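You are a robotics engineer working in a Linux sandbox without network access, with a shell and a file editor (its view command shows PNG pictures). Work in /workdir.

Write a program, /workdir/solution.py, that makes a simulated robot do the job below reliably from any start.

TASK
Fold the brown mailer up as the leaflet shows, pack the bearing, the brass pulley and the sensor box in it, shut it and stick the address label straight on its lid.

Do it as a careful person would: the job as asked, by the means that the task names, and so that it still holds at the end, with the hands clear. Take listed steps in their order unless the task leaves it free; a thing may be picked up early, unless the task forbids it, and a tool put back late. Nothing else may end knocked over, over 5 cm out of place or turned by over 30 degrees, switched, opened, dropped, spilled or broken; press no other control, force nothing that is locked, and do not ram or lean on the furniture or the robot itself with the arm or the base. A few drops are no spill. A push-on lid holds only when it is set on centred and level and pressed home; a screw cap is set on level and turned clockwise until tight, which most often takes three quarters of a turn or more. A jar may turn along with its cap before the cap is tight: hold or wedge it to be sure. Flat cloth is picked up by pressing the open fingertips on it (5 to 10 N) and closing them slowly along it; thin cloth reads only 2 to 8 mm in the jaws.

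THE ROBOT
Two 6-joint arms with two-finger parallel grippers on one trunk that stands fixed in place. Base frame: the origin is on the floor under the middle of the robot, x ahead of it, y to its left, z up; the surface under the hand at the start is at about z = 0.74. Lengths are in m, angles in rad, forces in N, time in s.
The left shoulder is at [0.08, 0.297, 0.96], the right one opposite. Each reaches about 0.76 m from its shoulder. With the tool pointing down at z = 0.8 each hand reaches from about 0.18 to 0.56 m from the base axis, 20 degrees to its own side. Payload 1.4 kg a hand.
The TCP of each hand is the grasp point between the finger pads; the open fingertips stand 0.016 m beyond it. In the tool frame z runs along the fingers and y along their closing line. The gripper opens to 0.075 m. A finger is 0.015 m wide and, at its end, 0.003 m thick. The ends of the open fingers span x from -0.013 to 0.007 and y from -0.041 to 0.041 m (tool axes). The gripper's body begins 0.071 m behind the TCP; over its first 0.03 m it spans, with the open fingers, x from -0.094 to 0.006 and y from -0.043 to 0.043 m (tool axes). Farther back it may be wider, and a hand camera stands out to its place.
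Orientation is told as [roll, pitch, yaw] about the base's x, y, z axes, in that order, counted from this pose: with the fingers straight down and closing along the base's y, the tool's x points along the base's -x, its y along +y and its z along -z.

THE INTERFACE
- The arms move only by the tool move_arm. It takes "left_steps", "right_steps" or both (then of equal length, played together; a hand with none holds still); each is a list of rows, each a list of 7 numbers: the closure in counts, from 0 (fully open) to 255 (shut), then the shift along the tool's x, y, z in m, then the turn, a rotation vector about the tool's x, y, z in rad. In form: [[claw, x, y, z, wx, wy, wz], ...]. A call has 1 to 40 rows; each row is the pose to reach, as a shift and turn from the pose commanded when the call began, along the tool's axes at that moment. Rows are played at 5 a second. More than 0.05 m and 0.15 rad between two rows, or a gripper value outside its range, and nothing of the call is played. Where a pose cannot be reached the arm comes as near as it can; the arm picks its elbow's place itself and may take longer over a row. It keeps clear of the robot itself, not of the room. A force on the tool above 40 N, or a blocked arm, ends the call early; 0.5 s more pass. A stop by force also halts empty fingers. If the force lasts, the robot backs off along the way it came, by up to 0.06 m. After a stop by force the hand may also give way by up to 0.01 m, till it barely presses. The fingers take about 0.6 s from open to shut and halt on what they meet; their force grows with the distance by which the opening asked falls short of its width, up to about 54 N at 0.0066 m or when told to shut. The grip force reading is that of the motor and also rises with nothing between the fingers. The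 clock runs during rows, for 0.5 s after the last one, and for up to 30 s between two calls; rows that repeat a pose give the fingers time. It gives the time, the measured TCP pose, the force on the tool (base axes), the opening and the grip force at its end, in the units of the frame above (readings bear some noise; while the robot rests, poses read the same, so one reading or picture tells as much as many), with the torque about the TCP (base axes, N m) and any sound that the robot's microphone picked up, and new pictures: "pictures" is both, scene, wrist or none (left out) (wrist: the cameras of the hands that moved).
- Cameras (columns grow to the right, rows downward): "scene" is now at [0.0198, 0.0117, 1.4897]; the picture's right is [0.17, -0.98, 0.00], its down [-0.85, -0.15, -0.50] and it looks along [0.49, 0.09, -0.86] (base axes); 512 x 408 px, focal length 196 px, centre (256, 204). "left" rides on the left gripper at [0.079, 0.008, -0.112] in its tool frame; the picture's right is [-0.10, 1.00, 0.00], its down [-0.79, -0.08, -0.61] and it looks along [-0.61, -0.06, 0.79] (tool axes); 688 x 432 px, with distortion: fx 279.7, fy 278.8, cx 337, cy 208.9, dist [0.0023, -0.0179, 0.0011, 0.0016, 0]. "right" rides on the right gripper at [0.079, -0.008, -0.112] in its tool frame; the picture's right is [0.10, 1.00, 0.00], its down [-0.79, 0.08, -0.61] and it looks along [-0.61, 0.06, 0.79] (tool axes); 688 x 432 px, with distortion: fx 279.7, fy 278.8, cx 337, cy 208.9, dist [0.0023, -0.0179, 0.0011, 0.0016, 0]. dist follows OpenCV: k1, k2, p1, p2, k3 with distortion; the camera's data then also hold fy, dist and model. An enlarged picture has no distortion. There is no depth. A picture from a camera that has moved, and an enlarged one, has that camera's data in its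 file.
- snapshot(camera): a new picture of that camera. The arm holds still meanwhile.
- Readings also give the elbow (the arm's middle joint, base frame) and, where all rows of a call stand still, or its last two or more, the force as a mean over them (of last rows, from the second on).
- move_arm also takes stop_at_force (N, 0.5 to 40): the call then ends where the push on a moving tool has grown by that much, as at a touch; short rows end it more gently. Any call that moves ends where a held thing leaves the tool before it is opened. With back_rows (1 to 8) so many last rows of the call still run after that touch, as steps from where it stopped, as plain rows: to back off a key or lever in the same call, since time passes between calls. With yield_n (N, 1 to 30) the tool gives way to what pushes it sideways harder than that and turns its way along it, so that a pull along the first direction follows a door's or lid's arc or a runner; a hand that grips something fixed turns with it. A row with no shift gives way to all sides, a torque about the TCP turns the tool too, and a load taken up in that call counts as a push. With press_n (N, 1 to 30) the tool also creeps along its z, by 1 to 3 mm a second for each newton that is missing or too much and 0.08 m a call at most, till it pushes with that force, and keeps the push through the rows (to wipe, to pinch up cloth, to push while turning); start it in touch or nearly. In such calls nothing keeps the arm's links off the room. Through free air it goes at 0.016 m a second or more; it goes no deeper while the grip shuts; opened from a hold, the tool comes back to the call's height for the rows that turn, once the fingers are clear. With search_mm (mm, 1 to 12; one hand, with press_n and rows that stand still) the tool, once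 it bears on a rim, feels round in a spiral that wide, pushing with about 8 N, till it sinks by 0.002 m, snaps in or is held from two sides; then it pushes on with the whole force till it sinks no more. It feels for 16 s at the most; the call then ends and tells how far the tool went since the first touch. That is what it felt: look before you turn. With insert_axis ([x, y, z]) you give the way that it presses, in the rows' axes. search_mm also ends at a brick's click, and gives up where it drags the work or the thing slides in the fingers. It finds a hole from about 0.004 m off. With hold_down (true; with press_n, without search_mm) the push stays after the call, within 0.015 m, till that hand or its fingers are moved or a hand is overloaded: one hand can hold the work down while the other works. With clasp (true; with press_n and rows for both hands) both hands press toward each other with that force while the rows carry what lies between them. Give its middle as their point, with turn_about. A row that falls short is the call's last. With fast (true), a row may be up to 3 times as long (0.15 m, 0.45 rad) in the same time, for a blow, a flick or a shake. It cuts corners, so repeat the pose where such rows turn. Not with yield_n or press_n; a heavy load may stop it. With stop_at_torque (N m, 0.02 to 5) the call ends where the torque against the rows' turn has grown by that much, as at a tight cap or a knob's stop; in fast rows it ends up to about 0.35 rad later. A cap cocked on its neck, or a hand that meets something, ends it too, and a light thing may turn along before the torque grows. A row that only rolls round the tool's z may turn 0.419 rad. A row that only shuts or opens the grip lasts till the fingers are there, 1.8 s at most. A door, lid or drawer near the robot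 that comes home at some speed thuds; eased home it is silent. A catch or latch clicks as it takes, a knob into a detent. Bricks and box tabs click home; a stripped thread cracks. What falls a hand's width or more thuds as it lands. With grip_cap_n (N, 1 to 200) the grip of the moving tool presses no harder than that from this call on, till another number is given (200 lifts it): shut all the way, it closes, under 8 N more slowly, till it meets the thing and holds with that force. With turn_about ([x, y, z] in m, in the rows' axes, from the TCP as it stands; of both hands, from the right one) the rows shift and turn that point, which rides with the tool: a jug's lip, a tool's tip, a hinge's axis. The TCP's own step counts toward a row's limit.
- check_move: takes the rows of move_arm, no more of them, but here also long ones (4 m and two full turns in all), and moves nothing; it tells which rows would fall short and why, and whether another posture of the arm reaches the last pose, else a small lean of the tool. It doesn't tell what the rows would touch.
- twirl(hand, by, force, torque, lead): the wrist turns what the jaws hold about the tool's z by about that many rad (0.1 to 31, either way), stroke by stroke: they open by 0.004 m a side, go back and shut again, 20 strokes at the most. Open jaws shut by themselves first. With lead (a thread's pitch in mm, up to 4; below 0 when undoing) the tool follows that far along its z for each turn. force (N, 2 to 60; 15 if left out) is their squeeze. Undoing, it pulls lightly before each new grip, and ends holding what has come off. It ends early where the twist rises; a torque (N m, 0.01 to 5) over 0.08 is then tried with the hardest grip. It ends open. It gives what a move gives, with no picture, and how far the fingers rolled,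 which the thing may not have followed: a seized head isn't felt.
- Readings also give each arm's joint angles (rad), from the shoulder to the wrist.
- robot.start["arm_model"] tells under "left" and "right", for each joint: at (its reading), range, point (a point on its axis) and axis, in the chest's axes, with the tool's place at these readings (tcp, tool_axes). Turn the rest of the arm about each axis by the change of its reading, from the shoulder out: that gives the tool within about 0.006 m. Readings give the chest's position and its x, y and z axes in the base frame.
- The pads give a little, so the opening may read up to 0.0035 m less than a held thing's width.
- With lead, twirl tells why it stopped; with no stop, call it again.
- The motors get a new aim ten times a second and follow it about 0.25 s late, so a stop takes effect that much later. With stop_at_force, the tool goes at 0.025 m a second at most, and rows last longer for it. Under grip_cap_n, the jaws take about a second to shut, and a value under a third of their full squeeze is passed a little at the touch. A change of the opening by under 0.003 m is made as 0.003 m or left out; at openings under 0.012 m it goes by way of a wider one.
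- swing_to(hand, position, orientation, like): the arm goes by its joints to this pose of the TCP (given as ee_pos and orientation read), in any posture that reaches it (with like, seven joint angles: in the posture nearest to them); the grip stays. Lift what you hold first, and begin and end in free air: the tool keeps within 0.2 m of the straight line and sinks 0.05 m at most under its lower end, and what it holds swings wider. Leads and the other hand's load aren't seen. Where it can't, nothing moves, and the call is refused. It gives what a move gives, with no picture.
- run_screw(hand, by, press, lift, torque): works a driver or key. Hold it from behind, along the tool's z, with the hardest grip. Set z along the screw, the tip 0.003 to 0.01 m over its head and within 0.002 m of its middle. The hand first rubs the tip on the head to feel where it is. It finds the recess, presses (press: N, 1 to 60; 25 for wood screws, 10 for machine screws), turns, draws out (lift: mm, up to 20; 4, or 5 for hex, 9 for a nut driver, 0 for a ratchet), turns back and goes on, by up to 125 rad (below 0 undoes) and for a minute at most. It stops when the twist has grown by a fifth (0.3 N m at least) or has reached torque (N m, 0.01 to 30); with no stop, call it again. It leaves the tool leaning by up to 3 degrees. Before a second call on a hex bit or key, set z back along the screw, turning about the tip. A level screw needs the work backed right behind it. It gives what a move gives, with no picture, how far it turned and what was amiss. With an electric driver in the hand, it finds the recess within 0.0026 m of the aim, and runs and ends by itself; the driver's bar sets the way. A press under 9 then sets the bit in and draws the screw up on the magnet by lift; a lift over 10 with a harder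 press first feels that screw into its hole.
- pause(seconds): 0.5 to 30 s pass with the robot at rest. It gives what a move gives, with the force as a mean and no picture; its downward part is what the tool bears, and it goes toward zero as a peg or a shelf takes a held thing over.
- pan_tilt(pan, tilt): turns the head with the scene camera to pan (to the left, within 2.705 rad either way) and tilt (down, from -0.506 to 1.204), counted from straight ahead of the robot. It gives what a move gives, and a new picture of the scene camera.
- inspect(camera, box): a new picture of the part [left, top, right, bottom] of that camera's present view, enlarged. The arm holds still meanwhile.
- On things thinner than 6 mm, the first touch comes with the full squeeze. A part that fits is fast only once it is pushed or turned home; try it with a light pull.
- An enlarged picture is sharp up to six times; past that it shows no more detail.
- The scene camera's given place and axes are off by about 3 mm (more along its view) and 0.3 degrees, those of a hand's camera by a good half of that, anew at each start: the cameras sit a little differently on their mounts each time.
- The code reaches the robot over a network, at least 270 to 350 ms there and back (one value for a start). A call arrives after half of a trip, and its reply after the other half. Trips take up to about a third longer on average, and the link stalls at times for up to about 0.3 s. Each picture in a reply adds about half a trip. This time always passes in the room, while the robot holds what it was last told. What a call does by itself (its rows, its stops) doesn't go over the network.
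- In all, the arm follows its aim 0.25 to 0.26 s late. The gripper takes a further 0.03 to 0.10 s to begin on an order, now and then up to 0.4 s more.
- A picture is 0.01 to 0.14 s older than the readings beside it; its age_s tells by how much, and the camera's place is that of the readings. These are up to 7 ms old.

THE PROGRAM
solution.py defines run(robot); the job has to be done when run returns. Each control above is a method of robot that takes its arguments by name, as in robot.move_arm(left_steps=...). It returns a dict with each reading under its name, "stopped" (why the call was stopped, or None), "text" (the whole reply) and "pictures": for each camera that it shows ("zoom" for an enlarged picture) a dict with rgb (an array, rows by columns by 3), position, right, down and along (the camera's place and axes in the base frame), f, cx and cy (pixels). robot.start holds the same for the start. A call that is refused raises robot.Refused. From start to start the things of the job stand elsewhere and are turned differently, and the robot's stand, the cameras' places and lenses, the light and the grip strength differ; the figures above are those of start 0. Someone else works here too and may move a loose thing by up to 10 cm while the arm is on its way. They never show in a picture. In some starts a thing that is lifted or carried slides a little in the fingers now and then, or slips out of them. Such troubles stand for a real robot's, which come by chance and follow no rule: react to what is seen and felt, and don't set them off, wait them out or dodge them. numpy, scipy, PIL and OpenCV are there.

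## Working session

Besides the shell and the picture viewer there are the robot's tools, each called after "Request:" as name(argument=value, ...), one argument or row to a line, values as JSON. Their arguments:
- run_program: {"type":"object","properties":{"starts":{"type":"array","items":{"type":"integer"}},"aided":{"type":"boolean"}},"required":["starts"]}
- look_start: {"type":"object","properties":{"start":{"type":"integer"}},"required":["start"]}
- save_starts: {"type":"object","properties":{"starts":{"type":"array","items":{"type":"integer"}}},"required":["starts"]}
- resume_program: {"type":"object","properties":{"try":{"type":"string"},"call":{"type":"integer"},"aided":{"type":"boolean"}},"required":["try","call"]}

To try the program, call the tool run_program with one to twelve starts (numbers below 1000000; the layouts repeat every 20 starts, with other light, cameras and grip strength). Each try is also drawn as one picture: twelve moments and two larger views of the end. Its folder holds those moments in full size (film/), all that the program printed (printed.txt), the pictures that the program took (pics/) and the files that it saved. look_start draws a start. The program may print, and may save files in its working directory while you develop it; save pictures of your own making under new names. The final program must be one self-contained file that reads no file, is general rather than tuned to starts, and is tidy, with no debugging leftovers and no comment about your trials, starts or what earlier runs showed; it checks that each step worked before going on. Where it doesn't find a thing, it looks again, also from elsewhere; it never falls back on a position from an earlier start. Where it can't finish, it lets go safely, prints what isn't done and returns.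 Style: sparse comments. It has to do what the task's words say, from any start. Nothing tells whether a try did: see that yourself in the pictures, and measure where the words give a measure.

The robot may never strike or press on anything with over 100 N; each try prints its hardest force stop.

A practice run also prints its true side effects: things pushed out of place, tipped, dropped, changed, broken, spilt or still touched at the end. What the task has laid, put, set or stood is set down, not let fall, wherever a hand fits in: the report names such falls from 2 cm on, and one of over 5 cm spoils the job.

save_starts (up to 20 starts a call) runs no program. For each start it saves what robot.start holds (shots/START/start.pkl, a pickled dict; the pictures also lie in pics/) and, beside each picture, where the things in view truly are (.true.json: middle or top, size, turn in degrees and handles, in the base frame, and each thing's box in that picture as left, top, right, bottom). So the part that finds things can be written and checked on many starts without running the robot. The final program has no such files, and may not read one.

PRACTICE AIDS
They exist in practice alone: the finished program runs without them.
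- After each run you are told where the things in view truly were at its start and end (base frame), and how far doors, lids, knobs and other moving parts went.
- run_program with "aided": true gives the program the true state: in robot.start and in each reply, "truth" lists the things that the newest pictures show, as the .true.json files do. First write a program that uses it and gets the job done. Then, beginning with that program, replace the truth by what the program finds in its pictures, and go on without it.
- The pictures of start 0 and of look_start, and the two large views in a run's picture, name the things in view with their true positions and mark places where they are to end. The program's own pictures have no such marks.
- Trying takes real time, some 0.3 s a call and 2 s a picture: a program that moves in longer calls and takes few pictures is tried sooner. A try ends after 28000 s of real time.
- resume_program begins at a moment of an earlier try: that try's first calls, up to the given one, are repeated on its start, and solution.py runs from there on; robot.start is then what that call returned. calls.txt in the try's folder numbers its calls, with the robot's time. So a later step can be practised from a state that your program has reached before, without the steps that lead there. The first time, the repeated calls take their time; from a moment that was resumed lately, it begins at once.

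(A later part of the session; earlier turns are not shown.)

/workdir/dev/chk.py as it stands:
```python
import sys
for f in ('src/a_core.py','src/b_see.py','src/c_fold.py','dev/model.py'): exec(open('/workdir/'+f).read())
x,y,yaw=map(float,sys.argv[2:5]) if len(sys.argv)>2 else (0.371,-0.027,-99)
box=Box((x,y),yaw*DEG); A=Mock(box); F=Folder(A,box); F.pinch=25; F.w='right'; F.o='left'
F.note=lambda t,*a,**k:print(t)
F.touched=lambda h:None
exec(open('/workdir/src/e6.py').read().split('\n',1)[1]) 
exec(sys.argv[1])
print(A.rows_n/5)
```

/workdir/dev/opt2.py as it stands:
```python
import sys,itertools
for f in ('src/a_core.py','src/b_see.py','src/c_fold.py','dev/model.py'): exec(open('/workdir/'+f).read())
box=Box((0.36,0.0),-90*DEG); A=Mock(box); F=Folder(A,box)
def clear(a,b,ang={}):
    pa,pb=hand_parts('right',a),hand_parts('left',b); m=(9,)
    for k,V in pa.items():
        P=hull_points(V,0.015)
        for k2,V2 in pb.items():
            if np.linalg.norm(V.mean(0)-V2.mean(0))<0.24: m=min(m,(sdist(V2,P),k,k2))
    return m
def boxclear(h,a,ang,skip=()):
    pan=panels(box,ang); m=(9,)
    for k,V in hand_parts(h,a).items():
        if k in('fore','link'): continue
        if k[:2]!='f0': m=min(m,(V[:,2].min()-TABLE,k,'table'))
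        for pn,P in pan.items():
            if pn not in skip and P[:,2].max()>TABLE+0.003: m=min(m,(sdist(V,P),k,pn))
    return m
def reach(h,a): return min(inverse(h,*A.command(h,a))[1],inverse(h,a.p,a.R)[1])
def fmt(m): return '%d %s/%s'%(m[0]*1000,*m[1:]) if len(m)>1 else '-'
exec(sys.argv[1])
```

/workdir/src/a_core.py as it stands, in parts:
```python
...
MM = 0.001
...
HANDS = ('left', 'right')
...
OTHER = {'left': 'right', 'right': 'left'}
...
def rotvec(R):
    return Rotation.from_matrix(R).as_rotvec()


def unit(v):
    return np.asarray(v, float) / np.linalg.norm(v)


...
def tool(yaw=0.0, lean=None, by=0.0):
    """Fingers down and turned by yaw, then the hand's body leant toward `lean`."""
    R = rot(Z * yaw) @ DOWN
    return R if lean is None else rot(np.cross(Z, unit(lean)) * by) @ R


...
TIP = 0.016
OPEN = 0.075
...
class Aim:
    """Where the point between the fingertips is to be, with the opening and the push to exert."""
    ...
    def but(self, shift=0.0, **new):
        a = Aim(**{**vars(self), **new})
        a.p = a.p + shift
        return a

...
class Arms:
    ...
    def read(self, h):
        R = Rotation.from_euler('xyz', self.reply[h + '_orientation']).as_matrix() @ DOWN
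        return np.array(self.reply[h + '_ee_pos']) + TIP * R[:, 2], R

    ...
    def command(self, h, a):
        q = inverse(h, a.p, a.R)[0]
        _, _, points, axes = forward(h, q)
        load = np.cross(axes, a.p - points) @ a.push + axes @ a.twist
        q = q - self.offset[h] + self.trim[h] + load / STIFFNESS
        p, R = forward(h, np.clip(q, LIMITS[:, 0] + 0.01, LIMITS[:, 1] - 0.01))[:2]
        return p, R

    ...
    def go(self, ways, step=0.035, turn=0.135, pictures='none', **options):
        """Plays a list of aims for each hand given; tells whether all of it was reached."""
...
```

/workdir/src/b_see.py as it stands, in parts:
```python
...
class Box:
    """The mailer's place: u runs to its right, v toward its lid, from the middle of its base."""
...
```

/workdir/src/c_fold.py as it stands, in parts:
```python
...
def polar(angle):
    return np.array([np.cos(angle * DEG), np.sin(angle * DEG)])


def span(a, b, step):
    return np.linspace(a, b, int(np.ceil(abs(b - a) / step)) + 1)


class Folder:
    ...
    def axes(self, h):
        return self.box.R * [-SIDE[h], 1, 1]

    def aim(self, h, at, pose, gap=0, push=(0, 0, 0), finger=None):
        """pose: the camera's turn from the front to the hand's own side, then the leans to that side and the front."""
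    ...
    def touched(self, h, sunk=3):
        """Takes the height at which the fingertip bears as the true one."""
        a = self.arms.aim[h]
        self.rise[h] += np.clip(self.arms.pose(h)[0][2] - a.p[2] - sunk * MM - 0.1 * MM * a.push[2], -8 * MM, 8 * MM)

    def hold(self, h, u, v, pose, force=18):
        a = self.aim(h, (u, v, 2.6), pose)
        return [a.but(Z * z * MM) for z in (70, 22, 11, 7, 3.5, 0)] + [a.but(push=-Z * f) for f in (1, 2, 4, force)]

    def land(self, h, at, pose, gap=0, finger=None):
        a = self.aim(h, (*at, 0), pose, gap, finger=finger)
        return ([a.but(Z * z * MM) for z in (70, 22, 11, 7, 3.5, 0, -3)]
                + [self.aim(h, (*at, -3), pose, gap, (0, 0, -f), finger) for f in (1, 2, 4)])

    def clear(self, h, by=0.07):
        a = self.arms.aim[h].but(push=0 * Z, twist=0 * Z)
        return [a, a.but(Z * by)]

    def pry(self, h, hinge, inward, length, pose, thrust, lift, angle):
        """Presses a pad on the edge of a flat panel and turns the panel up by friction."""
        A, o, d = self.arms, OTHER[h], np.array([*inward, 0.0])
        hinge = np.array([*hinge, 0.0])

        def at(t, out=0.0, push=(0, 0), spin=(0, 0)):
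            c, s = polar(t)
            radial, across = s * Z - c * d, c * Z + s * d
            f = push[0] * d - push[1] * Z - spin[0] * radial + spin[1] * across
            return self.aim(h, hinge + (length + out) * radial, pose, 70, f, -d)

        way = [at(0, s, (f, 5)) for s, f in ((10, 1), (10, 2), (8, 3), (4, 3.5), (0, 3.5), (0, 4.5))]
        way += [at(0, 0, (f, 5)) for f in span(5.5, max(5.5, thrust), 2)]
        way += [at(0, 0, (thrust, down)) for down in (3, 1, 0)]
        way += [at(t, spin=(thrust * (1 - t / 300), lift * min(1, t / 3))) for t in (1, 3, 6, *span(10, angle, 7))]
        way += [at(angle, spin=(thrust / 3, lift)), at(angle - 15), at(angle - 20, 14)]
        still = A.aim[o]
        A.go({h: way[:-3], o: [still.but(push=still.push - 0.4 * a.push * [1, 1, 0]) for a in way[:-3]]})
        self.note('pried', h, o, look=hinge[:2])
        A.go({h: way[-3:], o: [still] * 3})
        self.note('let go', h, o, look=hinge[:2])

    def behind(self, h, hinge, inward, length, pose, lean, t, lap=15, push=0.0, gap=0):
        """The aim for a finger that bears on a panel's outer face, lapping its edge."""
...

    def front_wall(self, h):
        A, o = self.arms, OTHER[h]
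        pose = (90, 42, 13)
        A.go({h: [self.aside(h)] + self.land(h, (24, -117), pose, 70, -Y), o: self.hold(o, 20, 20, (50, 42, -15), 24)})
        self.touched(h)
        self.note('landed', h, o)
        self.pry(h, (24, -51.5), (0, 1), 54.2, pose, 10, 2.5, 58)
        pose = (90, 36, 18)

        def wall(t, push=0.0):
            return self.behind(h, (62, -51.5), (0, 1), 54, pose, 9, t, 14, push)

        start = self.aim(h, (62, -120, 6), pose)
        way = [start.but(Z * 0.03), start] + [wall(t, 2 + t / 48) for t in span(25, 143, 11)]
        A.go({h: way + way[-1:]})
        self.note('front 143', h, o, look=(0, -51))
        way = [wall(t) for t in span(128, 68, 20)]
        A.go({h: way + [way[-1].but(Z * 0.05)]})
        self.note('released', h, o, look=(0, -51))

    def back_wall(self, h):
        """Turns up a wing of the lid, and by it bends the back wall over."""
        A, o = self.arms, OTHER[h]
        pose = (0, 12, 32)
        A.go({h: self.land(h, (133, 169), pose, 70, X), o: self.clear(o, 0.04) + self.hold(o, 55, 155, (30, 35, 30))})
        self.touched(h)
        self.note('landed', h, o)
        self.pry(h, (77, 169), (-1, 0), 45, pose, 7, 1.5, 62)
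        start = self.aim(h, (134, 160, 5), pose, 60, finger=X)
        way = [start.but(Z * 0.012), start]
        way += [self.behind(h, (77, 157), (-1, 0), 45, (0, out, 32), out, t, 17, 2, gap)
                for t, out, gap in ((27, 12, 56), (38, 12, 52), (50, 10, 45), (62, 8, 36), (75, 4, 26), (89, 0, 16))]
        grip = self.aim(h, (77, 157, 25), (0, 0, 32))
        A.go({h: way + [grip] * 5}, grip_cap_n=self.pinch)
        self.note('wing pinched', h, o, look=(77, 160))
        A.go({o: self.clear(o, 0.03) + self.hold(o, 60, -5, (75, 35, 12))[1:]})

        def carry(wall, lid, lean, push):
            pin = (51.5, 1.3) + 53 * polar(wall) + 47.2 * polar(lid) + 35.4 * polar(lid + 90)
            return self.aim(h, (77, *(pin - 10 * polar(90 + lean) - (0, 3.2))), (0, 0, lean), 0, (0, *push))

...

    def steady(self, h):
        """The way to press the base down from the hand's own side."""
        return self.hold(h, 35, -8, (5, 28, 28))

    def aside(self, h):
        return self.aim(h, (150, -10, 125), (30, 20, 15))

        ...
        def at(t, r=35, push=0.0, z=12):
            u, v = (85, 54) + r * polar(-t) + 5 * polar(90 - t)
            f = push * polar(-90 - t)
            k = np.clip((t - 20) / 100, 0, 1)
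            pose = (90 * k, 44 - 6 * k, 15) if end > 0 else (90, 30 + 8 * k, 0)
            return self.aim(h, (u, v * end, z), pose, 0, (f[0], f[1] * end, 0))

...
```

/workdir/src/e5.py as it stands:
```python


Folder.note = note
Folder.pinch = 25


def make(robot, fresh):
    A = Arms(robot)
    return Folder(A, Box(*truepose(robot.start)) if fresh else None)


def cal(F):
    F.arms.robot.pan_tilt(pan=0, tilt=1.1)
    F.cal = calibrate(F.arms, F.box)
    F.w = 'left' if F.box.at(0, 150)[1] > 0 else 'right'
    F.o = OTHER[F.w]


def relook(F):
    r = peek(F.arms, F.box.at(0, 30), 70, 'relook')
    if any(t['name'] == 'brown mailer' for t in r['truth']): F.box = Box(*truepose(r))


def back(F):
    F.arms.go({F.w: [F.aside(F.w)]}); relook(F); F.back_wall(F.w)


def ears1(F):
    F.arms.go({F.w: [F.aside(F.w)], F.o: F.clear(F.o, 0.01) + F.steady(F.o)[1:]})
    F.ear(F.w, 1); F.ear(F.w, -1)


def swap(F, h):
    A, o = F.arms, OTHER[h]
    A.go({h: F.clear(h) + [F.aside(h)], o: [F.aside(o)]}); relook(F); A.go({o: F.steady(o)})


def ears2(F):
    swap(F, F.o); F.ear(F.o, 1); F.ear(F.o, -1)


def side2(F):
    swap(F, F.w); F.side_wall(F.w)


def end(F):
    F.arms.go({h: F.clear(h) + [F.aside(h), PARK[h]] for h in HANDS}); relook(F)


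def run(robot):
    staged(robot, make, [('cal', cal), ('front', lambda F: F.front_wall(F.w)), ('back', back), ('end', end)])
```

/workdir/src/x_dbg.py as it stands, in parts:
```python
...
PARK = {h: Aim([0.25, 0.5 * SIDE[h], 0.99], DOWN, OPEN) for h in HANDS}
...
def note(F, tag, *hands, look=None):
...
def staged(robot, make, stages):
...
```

View /tmp/lay.png

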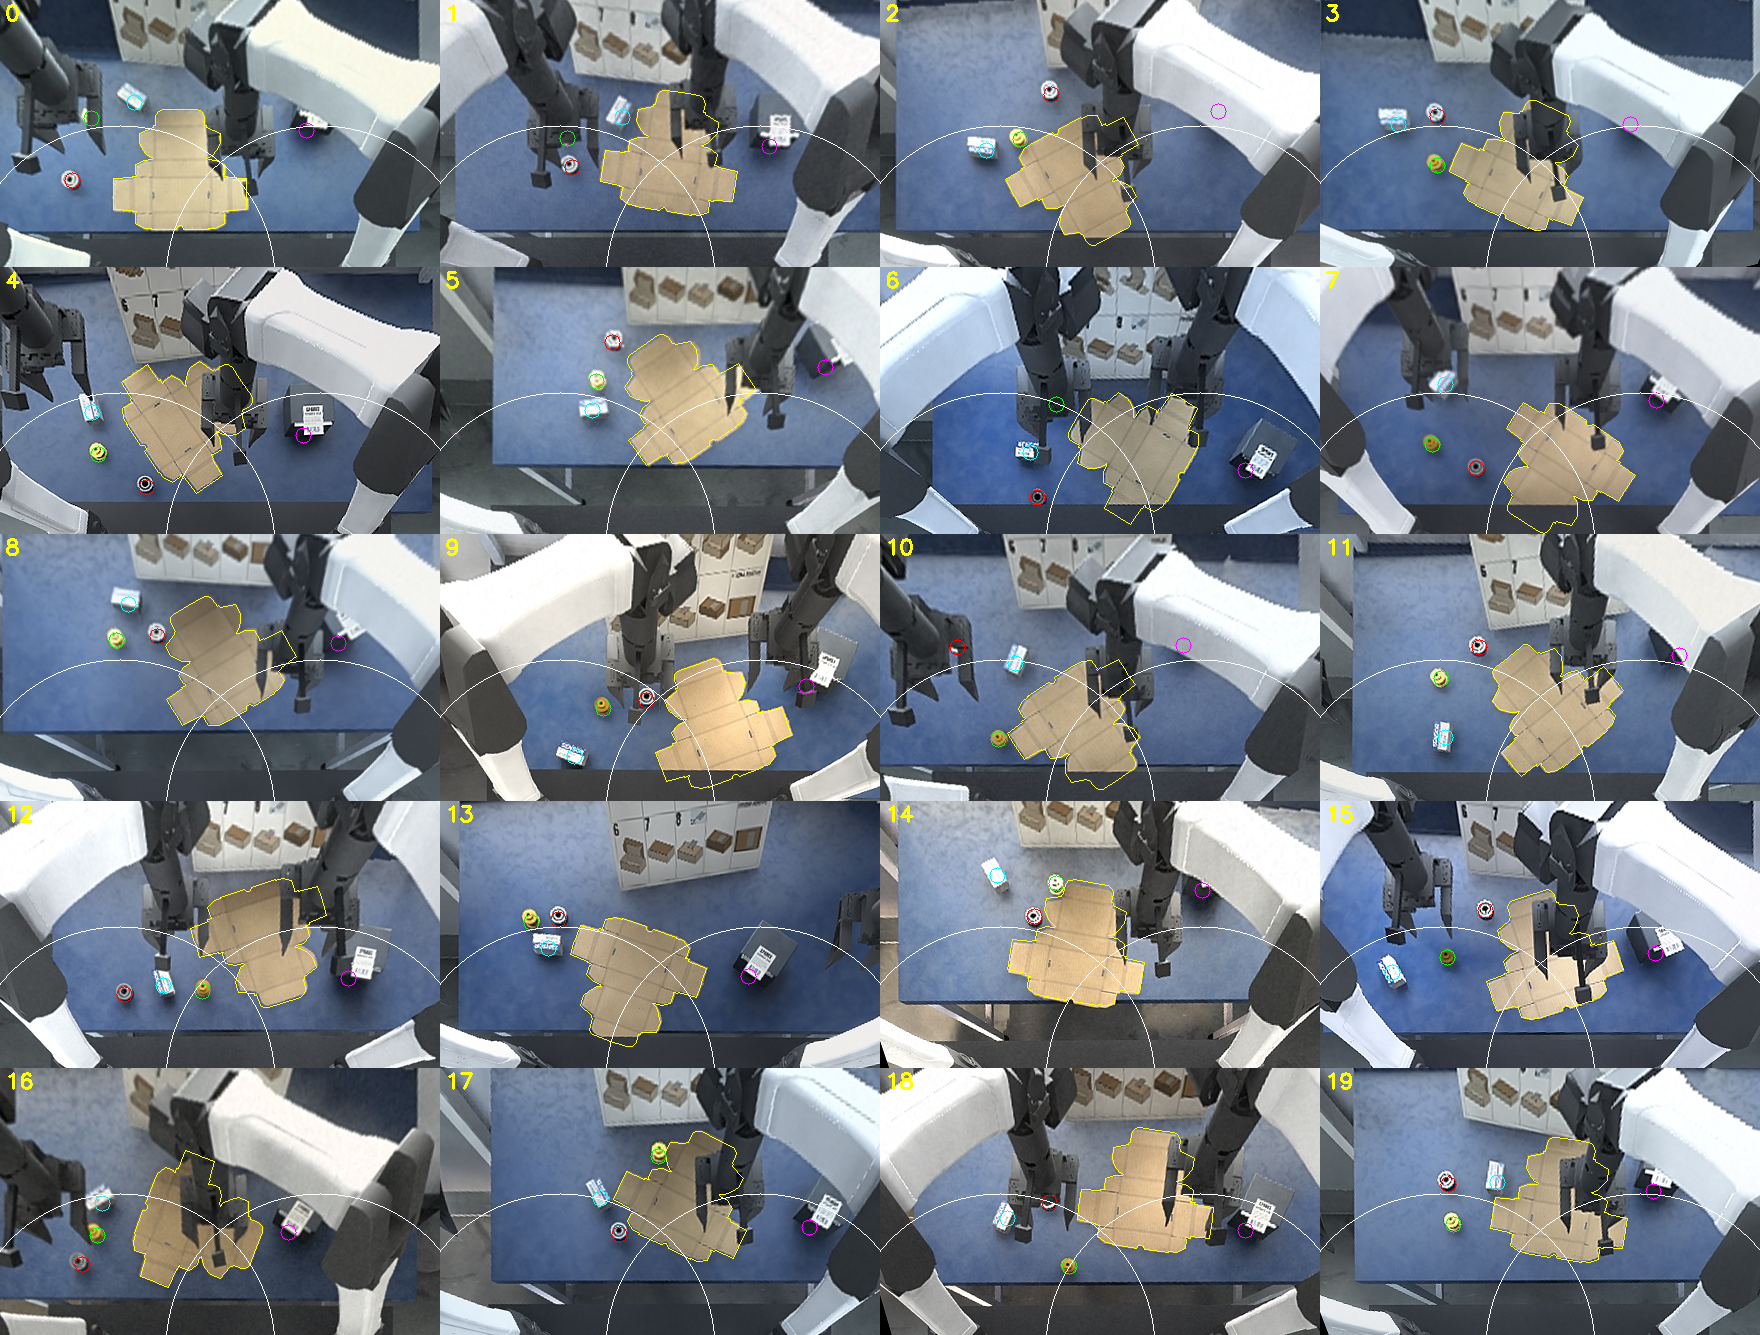

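```bash
cd /workdir; python3 dev/opt2.py '
box=Box((0.38,0.0),-90*DEG); F.box=box
R=[]; ang=dict(back=78,lid=5,rwing=0)
for uw,pw in ((24,(102,42,13)),(40,(102,42,13))):
  W=[F.aim("right",(uw,v,z),pw,70,(0,8,0),-Y) for v,z in((-106,0),(-90,38))]
  W2=F.aim("right",(66,-15,28),pw,30,(0,0,-5),-Y)
  for u,v,yaw,out,front in itertools.product((25,40),(8,20),(10,35,60,85),(42,50),(0,12,24)):
    b=F.hold("left",u,v,(yaw,out,front),24)[-1]; r=reach("left",b)
    if r>0.4:
        bc=boxclear("left",b,ang)
        if bc[0]<0.006: continue
        c=min(clear(w,b) for w in W); c2=clear(W2,b); R.append((round(min(c[0]*1000,c2[0]*1000,bc[0]*2000)),uw,pw,u,v,yaw,out,front,round(r,2),fmt(c),fmt(c2),fmt(bc)))
for r in sorted(R)[::-1][:12]: print(r)
'
cat > src/e7.py <<'E'
exec(open('/workdir/src/e5.py').read())


def test(F):
    A = F.arms
    A.go({h: [PARK[h]] for h in HANDS})
    h = 'right'; out = []
    def ok(a):
        p, R = A.sent[h]; q, Q = A.command(h, a)
        row = [int(255 * (1 - a.gap / OPEN))] + (R.T @ (q - TIP * Q[:, 2] - p) + TIP * Z).tolist() + rotvec(R.T @ Q).tolist()
        t = A.robot.check_move(right_steps=[row])['text']
        return 'body' not in t, t
    A.offset[h] = np.zeros(6)
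    A.go({h: [Aim([0.38, -0.15, 0.85], tool(1.0), 0.03)]})
    F.box = Box((0, 0), -np.pi / 2)
    for u, z, pose, gap in ((25, 0, (102, 42, 13), 70), (60, 5, (90, 36, 18), 0), (60, 5, (90, 0, 0), 0), (60, 5, (0, 0, 0), 0), (60, 50, (0, 0, 30), 0), (100, 55, (110, 40, 22), 0),
                         (200, 0, (0, 12, 18), 70), (200, 0, (90, 0, 0), 0), (0, 0, (45, 35, 25), 0), (60, 120, (0, 0, 30), 0), (320, 0, (0, 0, 0), 0), (-60, 0, (90, 0, 0), 0)):
        lo, hi = 100, 400
        for _ in range(6):
            m = (lo + hi) / 2
            good, t = ok(F.aim(h, (u, m, z), pose, gap))
            lo, hi = (lo, m) if good else (m, hi)
        print((u, z, pose, gap, round(hi)), ',')


def run(robot):
    staged(robot, make, [('cal', cal), ('test', test)])
E
./mk e7
```

```text
(3, 40, (102, 42, 13), 40, 8, 85, 50, 12, np.float64(0.85), '2 f2-1/body', '4 f2-1/f2-1', '8 j5/flap')
(2, 40, (102, 42, 13), 40, 20, 85, 50, 24, np.float64(0.76), '1 f2-1/body', '7 f2-1/f2-1', '14 body/lbe')
(1, 40, (102, 42, 13), 25, 8, 85, 50, 12, np.float64(0.88), '1 f2-1/body', '3 f2-1/f2-1', '6 j5/flap')
(1, 24, (102, 42, 13), 40, 8, 85, 50, 12, np.float64(0.85), '1 f2-1/body', '4 f2-1/f2-1', '8 j5/flap')
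(-1, 40, (102, 42, 13), 40, 20, 85, 42, 24, np.float64(0.87), '-1 f2-1/body', '5 f2-1/f2+1', '14 j5/flap')
(-1, 40, (102, 42, 13), 25, 20, 85, 50, 24, np.float64(0.79), '0 f3-1/body', '3 f3-1/f2-1', '14 body/lbe')
(-1, 24, (102, 42, 13), 40, 20, 85, 50, 24, np.float64(0.76), '-1 f2-1/body', '7 f2-1/f2-1', '14 body/lbe')
(-6, 40, (102, 42, 13), 40, 8, 85, 50, 24, np.float64(0.72), '-6 f2-1/body', '4 f2-1/f2-1', '21 f1-1/table')
(-7, 24, (102, 42, 13), 25, 20, 85, 50, 24, np.float64(0.79), '-6 f1-1/body', '3 f3-1/f2-1', '14 body/lbe')
(-8, 24, (102, 42, 13), 25, 20, 85, 42, 24, np.float64(0.91), '-7 f1-1/body', '3 f1-1/f2-1', '15 j5/flap')
(-8, 24, (102, 42, 13), 25, 8, 85, 50, 12, np.float64(0.88), '-7 f1-1/body', '3 f2-1/f2-1', '6 j5/flap')
(-9, 40, (102, 42, 13), 40, 8, 85, 42, 24, np.float64(0.82), '-8 f2-1/body', '4 f2-1/f2-1', '23 j5/flap')
smoke ok: == after test call 79 real 3
```

Request:
resume_program(
  try="022_start1",
  call=4,
)

```text
start 1: the program ran to its end; ended at 56 s after 77 calls; force stops 0; side effects: none; picture: runs/033_start1/film.png
truly, at the start (base frame, m): brown mailer middle [0.371, -0.027, 0.741], turned -99.0 degrees; bearing middle [0.399, 0.262, 0.749], turned -117.0 degrees; brown mailer inside top [0.375, -0.028, 0.743], turned -99.0 degrees; brass pulley middle [0.486, 0.278, 0.753], turned -111.0 degrees; sensor box middle [0.547, 0.114, 0.753], turned 149.0 degrees; address label middle [0.46, -0.329, 0.815], turned -91.0 degrees; brown mailer right front ear middle [0.278, -0.121, 0.741], turned to -0.0 degrees (shut 90.0, open 0.0); brown mailer right outer wall middle [0.353, -0.141, 0.741], turned to -0.0 degrees (shut 90.0, open 0.0); brown mailer right wall top middle [0.348, -0.17, 0.741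], turned to -0.0 degrees (shut 90.0, open 0.0); brown mailer front wall middle [0.294, -0.015, 0.741], turned to 0.0 degrees (shut 90.0, open 0.0); brown mailer right inner wall middle [0.343, -0.199, 0.741], turned to -0.0 degrees (shut 90.0, open 0.0); brown mailer right back ear middle [0.43, -0.145, 0.741], turned to 0.0 degrees (shut 90.0, open 0.0); brown mailer left front ear middle [0.313, 0.091, 0.741], turned to -0.0 degrees (shut 90.0, open 0.0); brown mailer back wall middle [0.448, -0.04, 0.741], turned to -0.0 degrees (shut 90.0, open 0.0); brown mailer left inner wall middle [0.399, 0.144, 0.741], turned to -0.0 degrees (shut 90.0, open 0.0); brown mailer left wall top middle [0.394, 0.116, 0.741], turned to -0.0 degrees (shut 90.0, open 0.0)
truly, at the end (base frame, m): brown mailer middle [0.371, -0.027, 0.741], turned -99.0 degrees; brown mailer inside top [0.375, -0.028, 0.743], turned -99.0 degrees; brass pulley middle [0.486, 0.278, 0.753], turned -111.0 degrees; sensor box middle [0.547, 0.114, 0.753], turned 149.0 degrees; address label middle [0.46, -0.329, 0.815], turned -91.0 degrees; label feeder middle [0.504, -0.33, 0.777], turned -91.0 degrees; brown mailer right inner wall middle [0.343, -0.199, 0.741], turned to -0.0 degrees (shut 90.0, open 0.0)
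truly, parts that move: brown mailer right front ear turns from 90 (shut) to 0 (open) degrees: -0 at the start, -0 to -0 on the way, -0 at the end; brown mailer right outer wall turns from 90 (shut) to 0 (open) degrees: -0 at the start, -0 to -0 on the way, -0 at the end; brown mailer right wall top turns from 90 (shut) to 0 (open) degrees: -0 at the start, -0 to -0 on the way, -0 at the end; brown mailer front wall turns from 90 (shut) to 0 (open) degrees: 0 at the start, 0 to 0 on the way, 0 at the end; brown mailer right inner wall turns from 90 (shut) to 0 (open) degrees: -0 at the start, -0 to -0 on the way, -0 at the end; brown mailer right back ear turns from 90 (shut) to 0 (open) degrees: 0 at the start, 0 to 0 on the way, 0 at the end; brown mailer left front ear turns from 90 (shut) to 0 (open) degrees: -0 at the start, -0 to -0 on the way, -0 at the end; brown mailer back wall turns from 90 (shut) to 0 (open) degrees: -0 at the start, -0 to -0 on the way, -0 at the end
```

```bash
cd /workdir; ./lg 033; python3 dev/opt2.py '
import ast,glob
F.box=Box((0,0),-np.pi/2)
for l in open(glob.glob("runs/033*/log.txt")[0]):
    if l[0]=="(":
        u,z,pose,gap,m=ast.literal_eval(l)[0]; a=F.aim("right",(u,m,z),pose,gap); P=hand_parts("right",a)
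        print(l.strip(),"reach %.2f"%reach("right",a),[(k,*np.round(V[V[:,0].argmin()]*1000).astype(int).tolist()) for k,V in sorted(P.items(),key=lambda kv:kv[1][:,0].min()) if k!="fore"][:4])
'
```

```text
## /workdir/runs/033_start1/log.txt
(25, 0, (102, 42, 13), 70, 236) , reach 0.53 [('link', 139, -115, 1002), ('f3+1', 147, 11, 838), ('f2+1', 148, 15, 831), ('j5', 157, -96, 919)]
(60, 5, (90, 36, 18), 0, 222) , reach 0.48 [('link', 130, -124, 1016), ('j5', 143, -101, 914), ('motor', 158, -102, 949), ('body', 160, -8, 865)]
(60, 5, (90, 0, 0), 0, 208) , reach 0.93 [('j5', 160, -36, 929), ('body', 165, -66, 821), ('link', 168, -20, 1031), ('motor', 180, -23, 843)]
(60, 5, (0, 0, 0), 0, 170) , reach 0.76 [('cam', 73, -74, 859), ('stalk', 100, -64, 865), ('f2-1', 161, -60, 814), ('f3-1', 161, -60, 814)]
(60, 50, (0, 0, 30), 0, 189) , reach 0.72 [('cam', 59, -74, 904), ('stalk', 88, -64, 899), ('j5', 137, -80, 976), ('link', 139, -75, 1080)]
(100, 55, (110, 40, 22), 0, 231) , reach 0.30 [('link', 108, -183, 1051), ('j5', 127, -160, 967), ('body', 136, -74, 900), ('motor', 141, -152, 991)]
(200, 0, (0, 12, 18), 70, 273) , reach 0.58 [('cam', 161, -196, 872), ('stalk', 189, -205, 862), ('link', 244, -218, 1025), ('j5', 247, -197, 927)]
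(200, 0, (90, 0, 0), 0, 208) , reach 0.42 [('j5', 157, -161, 916), ('body', 165, -206, 816), ('link', 168, -160, 1026), ('motor', 180, -163, 838)]
(0, 0, (45, 35, 25), 0, 264) , reach 0.78 [('cam', 156, -102, 830), ('link', 184, -76, 1008), ('stalk', 184, -88, 830), ('j5', 200, -57, 923)]
(60, 120, (0, 0, 30), 0, 170) , reach 0.73 [('cam', 40, -74, 974), ('stalk', 69, -64, 969), ('j5', 119, -84, 1048), ('link', 121, -74, 1150)]
(320, 0, (0, 0, 0), 0, 208) , reach 0.37 [('cam', 111, -334, 854), ('stalk', 138, -324, 860), ('f2-1', 199, -320, 809), ('f3-1', 199, -320, 809)]
(-60, 0, (90, 0, 0), 0, 208) , reach 0.78 [('j5', 164, 78, 927), ('body', 165, 54, 816), ('link', 168, 100, 1026), ('motor', 180, 97, 838)]./lg: line 2: perl: command not found
```

```bash
cd /workdir; cat > lg <<'E'
#!/usr/bin/env python3
import sys,glob,re
for f in sorted(glob.glob('/workdir/runs/%s*/log.txt'%sys.argv[1])):
    print('##',f.split('/')[-2]); print(re.sub(' +',' ',re.sub(r' [a-z]+=-?0(?![.\d])','',open(f).read())),end='')
E
python3 - <<'E'
s=open('src/c_fold.py').read()
old=s[s.index("    def front_wall(self"):s.index("    def steady(self")]
new='''    def front_wall(self, h):
        A, o = self.arms, OTHER[h]
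        pose = (102, 42, 13)
        A.go({h: [self.aside(h)] + self.land(h, (28, -117), pose, 70, -Y), o: self.hold(o, 20, 20, (50, 42, -15), 24)})
        self.touched(h)
        self.note('landed', h, o)
        self.pry(h, (28, -51.5), (0, 1), 54.2, pose, 8.5, 4.5, 52)

        def wall(t, push=0.0):
            k = np.clip((t - 30) / 60, 0, 1)
            return self.behind(h, (62, -51.5), (0, 1), 54, (92, 40, 13), 10, t, 14, push, 70 - 40 * k)

        start = self.aim(h, (60, -116, 5), (92, 40, 13), 70, finger=-Y)
        way = [start.but(Z * 0.028), start] + [wall(t, 2 + t / 48) for t in span(25, 143, 11)]
        A.go({h: way + way[-1:]})
        self.note('front 143', h, o, look=(0, -51))
        way = [wall(t) for t in span(128, 78, 20)]
        A.go({h: way + [way[-1].but(Z * 0.05)]})
        self.note('released', h, o, look=(0, -51))

    def on_wing(self, h, wall, push=0.0, gap=0, back=0.0):
        """The aim for jaws that hold a wing, with the back wall and the lid at this angle."""
        M = self.axes(h)
        t = np.array([0, *polar(wall * 1.04)])
        up = unit([0.66, -0.28, 0.7])
        w, x = unit(up - (up @ t) * t), M @ unit((up @ t) * up - t)
        p = np.array([77, *((51.5, 1.3) + 53 * polar(wall))]) + 58 * t + 30 * w + (back - 8) * up
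        R = np.column_stack([x, np.cross(x, M @ up), -M @ up])
        f = push * np.array([0, *polar(90 + wall)])
        return Aim(self.box.centre + M @ p * MM + Z * self.rise[h], R, gap * MM, M @ f)

    def back_wall(self, h):
        """Turns up a wing of the lid, and by it bends the back wall over."""
        A, o = self.arms, OTHER[h]
        pose = (-10, 12, 32)
        A.go({h: self.land(h, (133, 166), pose, 70, X), o: self.clear(o, 0.04) + self.hold(o, 55, 155, (30, 35, 30))})
        self.touched(h)
        self.note('landed', h, o)
        self.pry(h, (77, 166), (-1, 0), 45, pose, 6.5, 3.5, 55)
        grip = self.on_wing(h, 0)
        side = self.axes(h) @ X
        wide = self.on_wing(h, 0, gap=32)
        A.go({h: [wide.but(side * 0.036 + Z * 0.03), wide.but(side * 0.032), wide.but(side * 0.012), wide.but(gap=0.024)] + [grip] * 4},
             grip_cap_n=self.pinch)
        self.note('wing pinched', h, o, look=(77, 160))
        A.go({o: self.clear(o, 0.05) + self.hold(o, 40, 0, (75, 35, 12), 24)})
        way = [self.on_wing(h, t, min(3.5, t / 6)) for t in span(6, 80, 10)]
        A.go({h: way})
        self.note('wall 80', h, o, look=(0, 51))
        A.go({h: [self.on_wing(h, t) for t in (68, 54, 40)]})
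        A.go({o: self.clear(o, 0.06) + self.hold(o, 120, 0, (20, 42, 10), 26)})
        self.note('moved', h, o, look=(0, 51))
        way = [self.on_wing(h, t, t / 30).but(-Z * 0.004 * (t < 110)) for t in span(50, 138, 10)]
        A.go({h: way + way[-1:]})
        self.note('wall 138', h, o, look=(0, 51))
        way = [self.on_wing(h, t) for t in span(126, 82, 12)]
        A.go({h: way + [self.on_wing(h, 82, gap=30)] * 2 + [self.on_wing(h, 82, gap=30, back=50)]})
        self.note('released', h, o, look=(0, 51))

'''
s=s.replace(old,new)
s=s.replace("lift * min(1, t / 3))) for t in (1, 3, 6, *span(10, angle, 7))]","lift * min(1, 0.15 + t / 12))) for t in (1, 3, 6, *span(10, angle, 7))]")
s=s.replace("way += [at(angle, spin=(thrust / 3, lift)), at(angle - 15), at(angle - 20, 14)]","way += [at(angle - 8, spin=(thrust / 3, lift / 3)), at(angle - 15, 2), at(angle - 15, 14)]")
open('src/c_fold.py','w').write(s)
E
sed -i 's/Folder.pinch = 25/Folder.pinch = 14/' src/e5.py
./mk e5;  python3 dev/chk.py 'F.front_wall(F.w); A.ang=dict(front=80); A.go({F.w:[F.aside(F.w)]}); F.back_wall(F.w)'
python3 dev/opt2.py '
for t in (40,60,80,100,120,138): 
    b=F.hold("left",120,0,(20,42,10),26)[-1]; w=F.on_wing("right",t,t/30)
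    print(t,fmt(boxclear("left",b,dict(front=80,back=t,lid=t*.04))),fmt(boxclear("left",F.hold("left",40,0,(75,35,12))[-1],dict(front=80,back=t,lid=t*.04))),fmt(boxclear("right",w,dict(front=80,back=t,lid=t*.04),("rwing",))),round(reach("right",w),2))
'
```

```text
smoke ok: == after end call 38 real 4
  31 rows: hands 14 link/f2-1@16 | l reach 13  | r reach 16 
landed
  22 rows: hands 32 body/f0-1@21
pried
   4 rows: hands 32 body/f0-1@0
let go
  16 rows: hands 13 j5/f2-1@14
front 143
   6 rows: hands 18 j5/f2-1@0
released
   9 rows: hands 15 link/f2-1@2
  24 rows: hands 38 body/f2+1@6 | l reach 27 
landed
  22 rows: hands 27 body/f2+1@21 | l reach 35 
pried
   3 rows: hands 30 body/f2+1@0 | l reach 35 
let go
  12 rows: hands 65 body/f3+1@0
wing pinched
  25 rows: hands 92 f2-1/cam@18 | l box 14 body/front@18 | l reach 30 
  11 rows: hands 47 j5/f3+1@10
wall 80
   6 rows: hands 50 j5/body@0
  29 rows: hands 81 f2+1/f3+1@0 | l box 14 body/front@0
moved
  20 rows: r reach 18 
wall 138
  17 rows: r reach 24 
released
65.8
40 23 f1+1/table 14 body/front 19 f0+1/lid 0.9
60 3 f2+1/lwing 14 body/front 18 f0+1/lid 0.92
80 -6 body/lwing 2 j5/flap 19 f0+1/lid 0.89
100 -10 body/lwing -30 j5/flap 19 f1-1/lid 0.67
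120 -4 body/lwing -10 body/lid 20 f0+1/lid 0.45
138 1 f0+1/lbe -7 f1-1/lid 19 f0+1/lid 0.26
```

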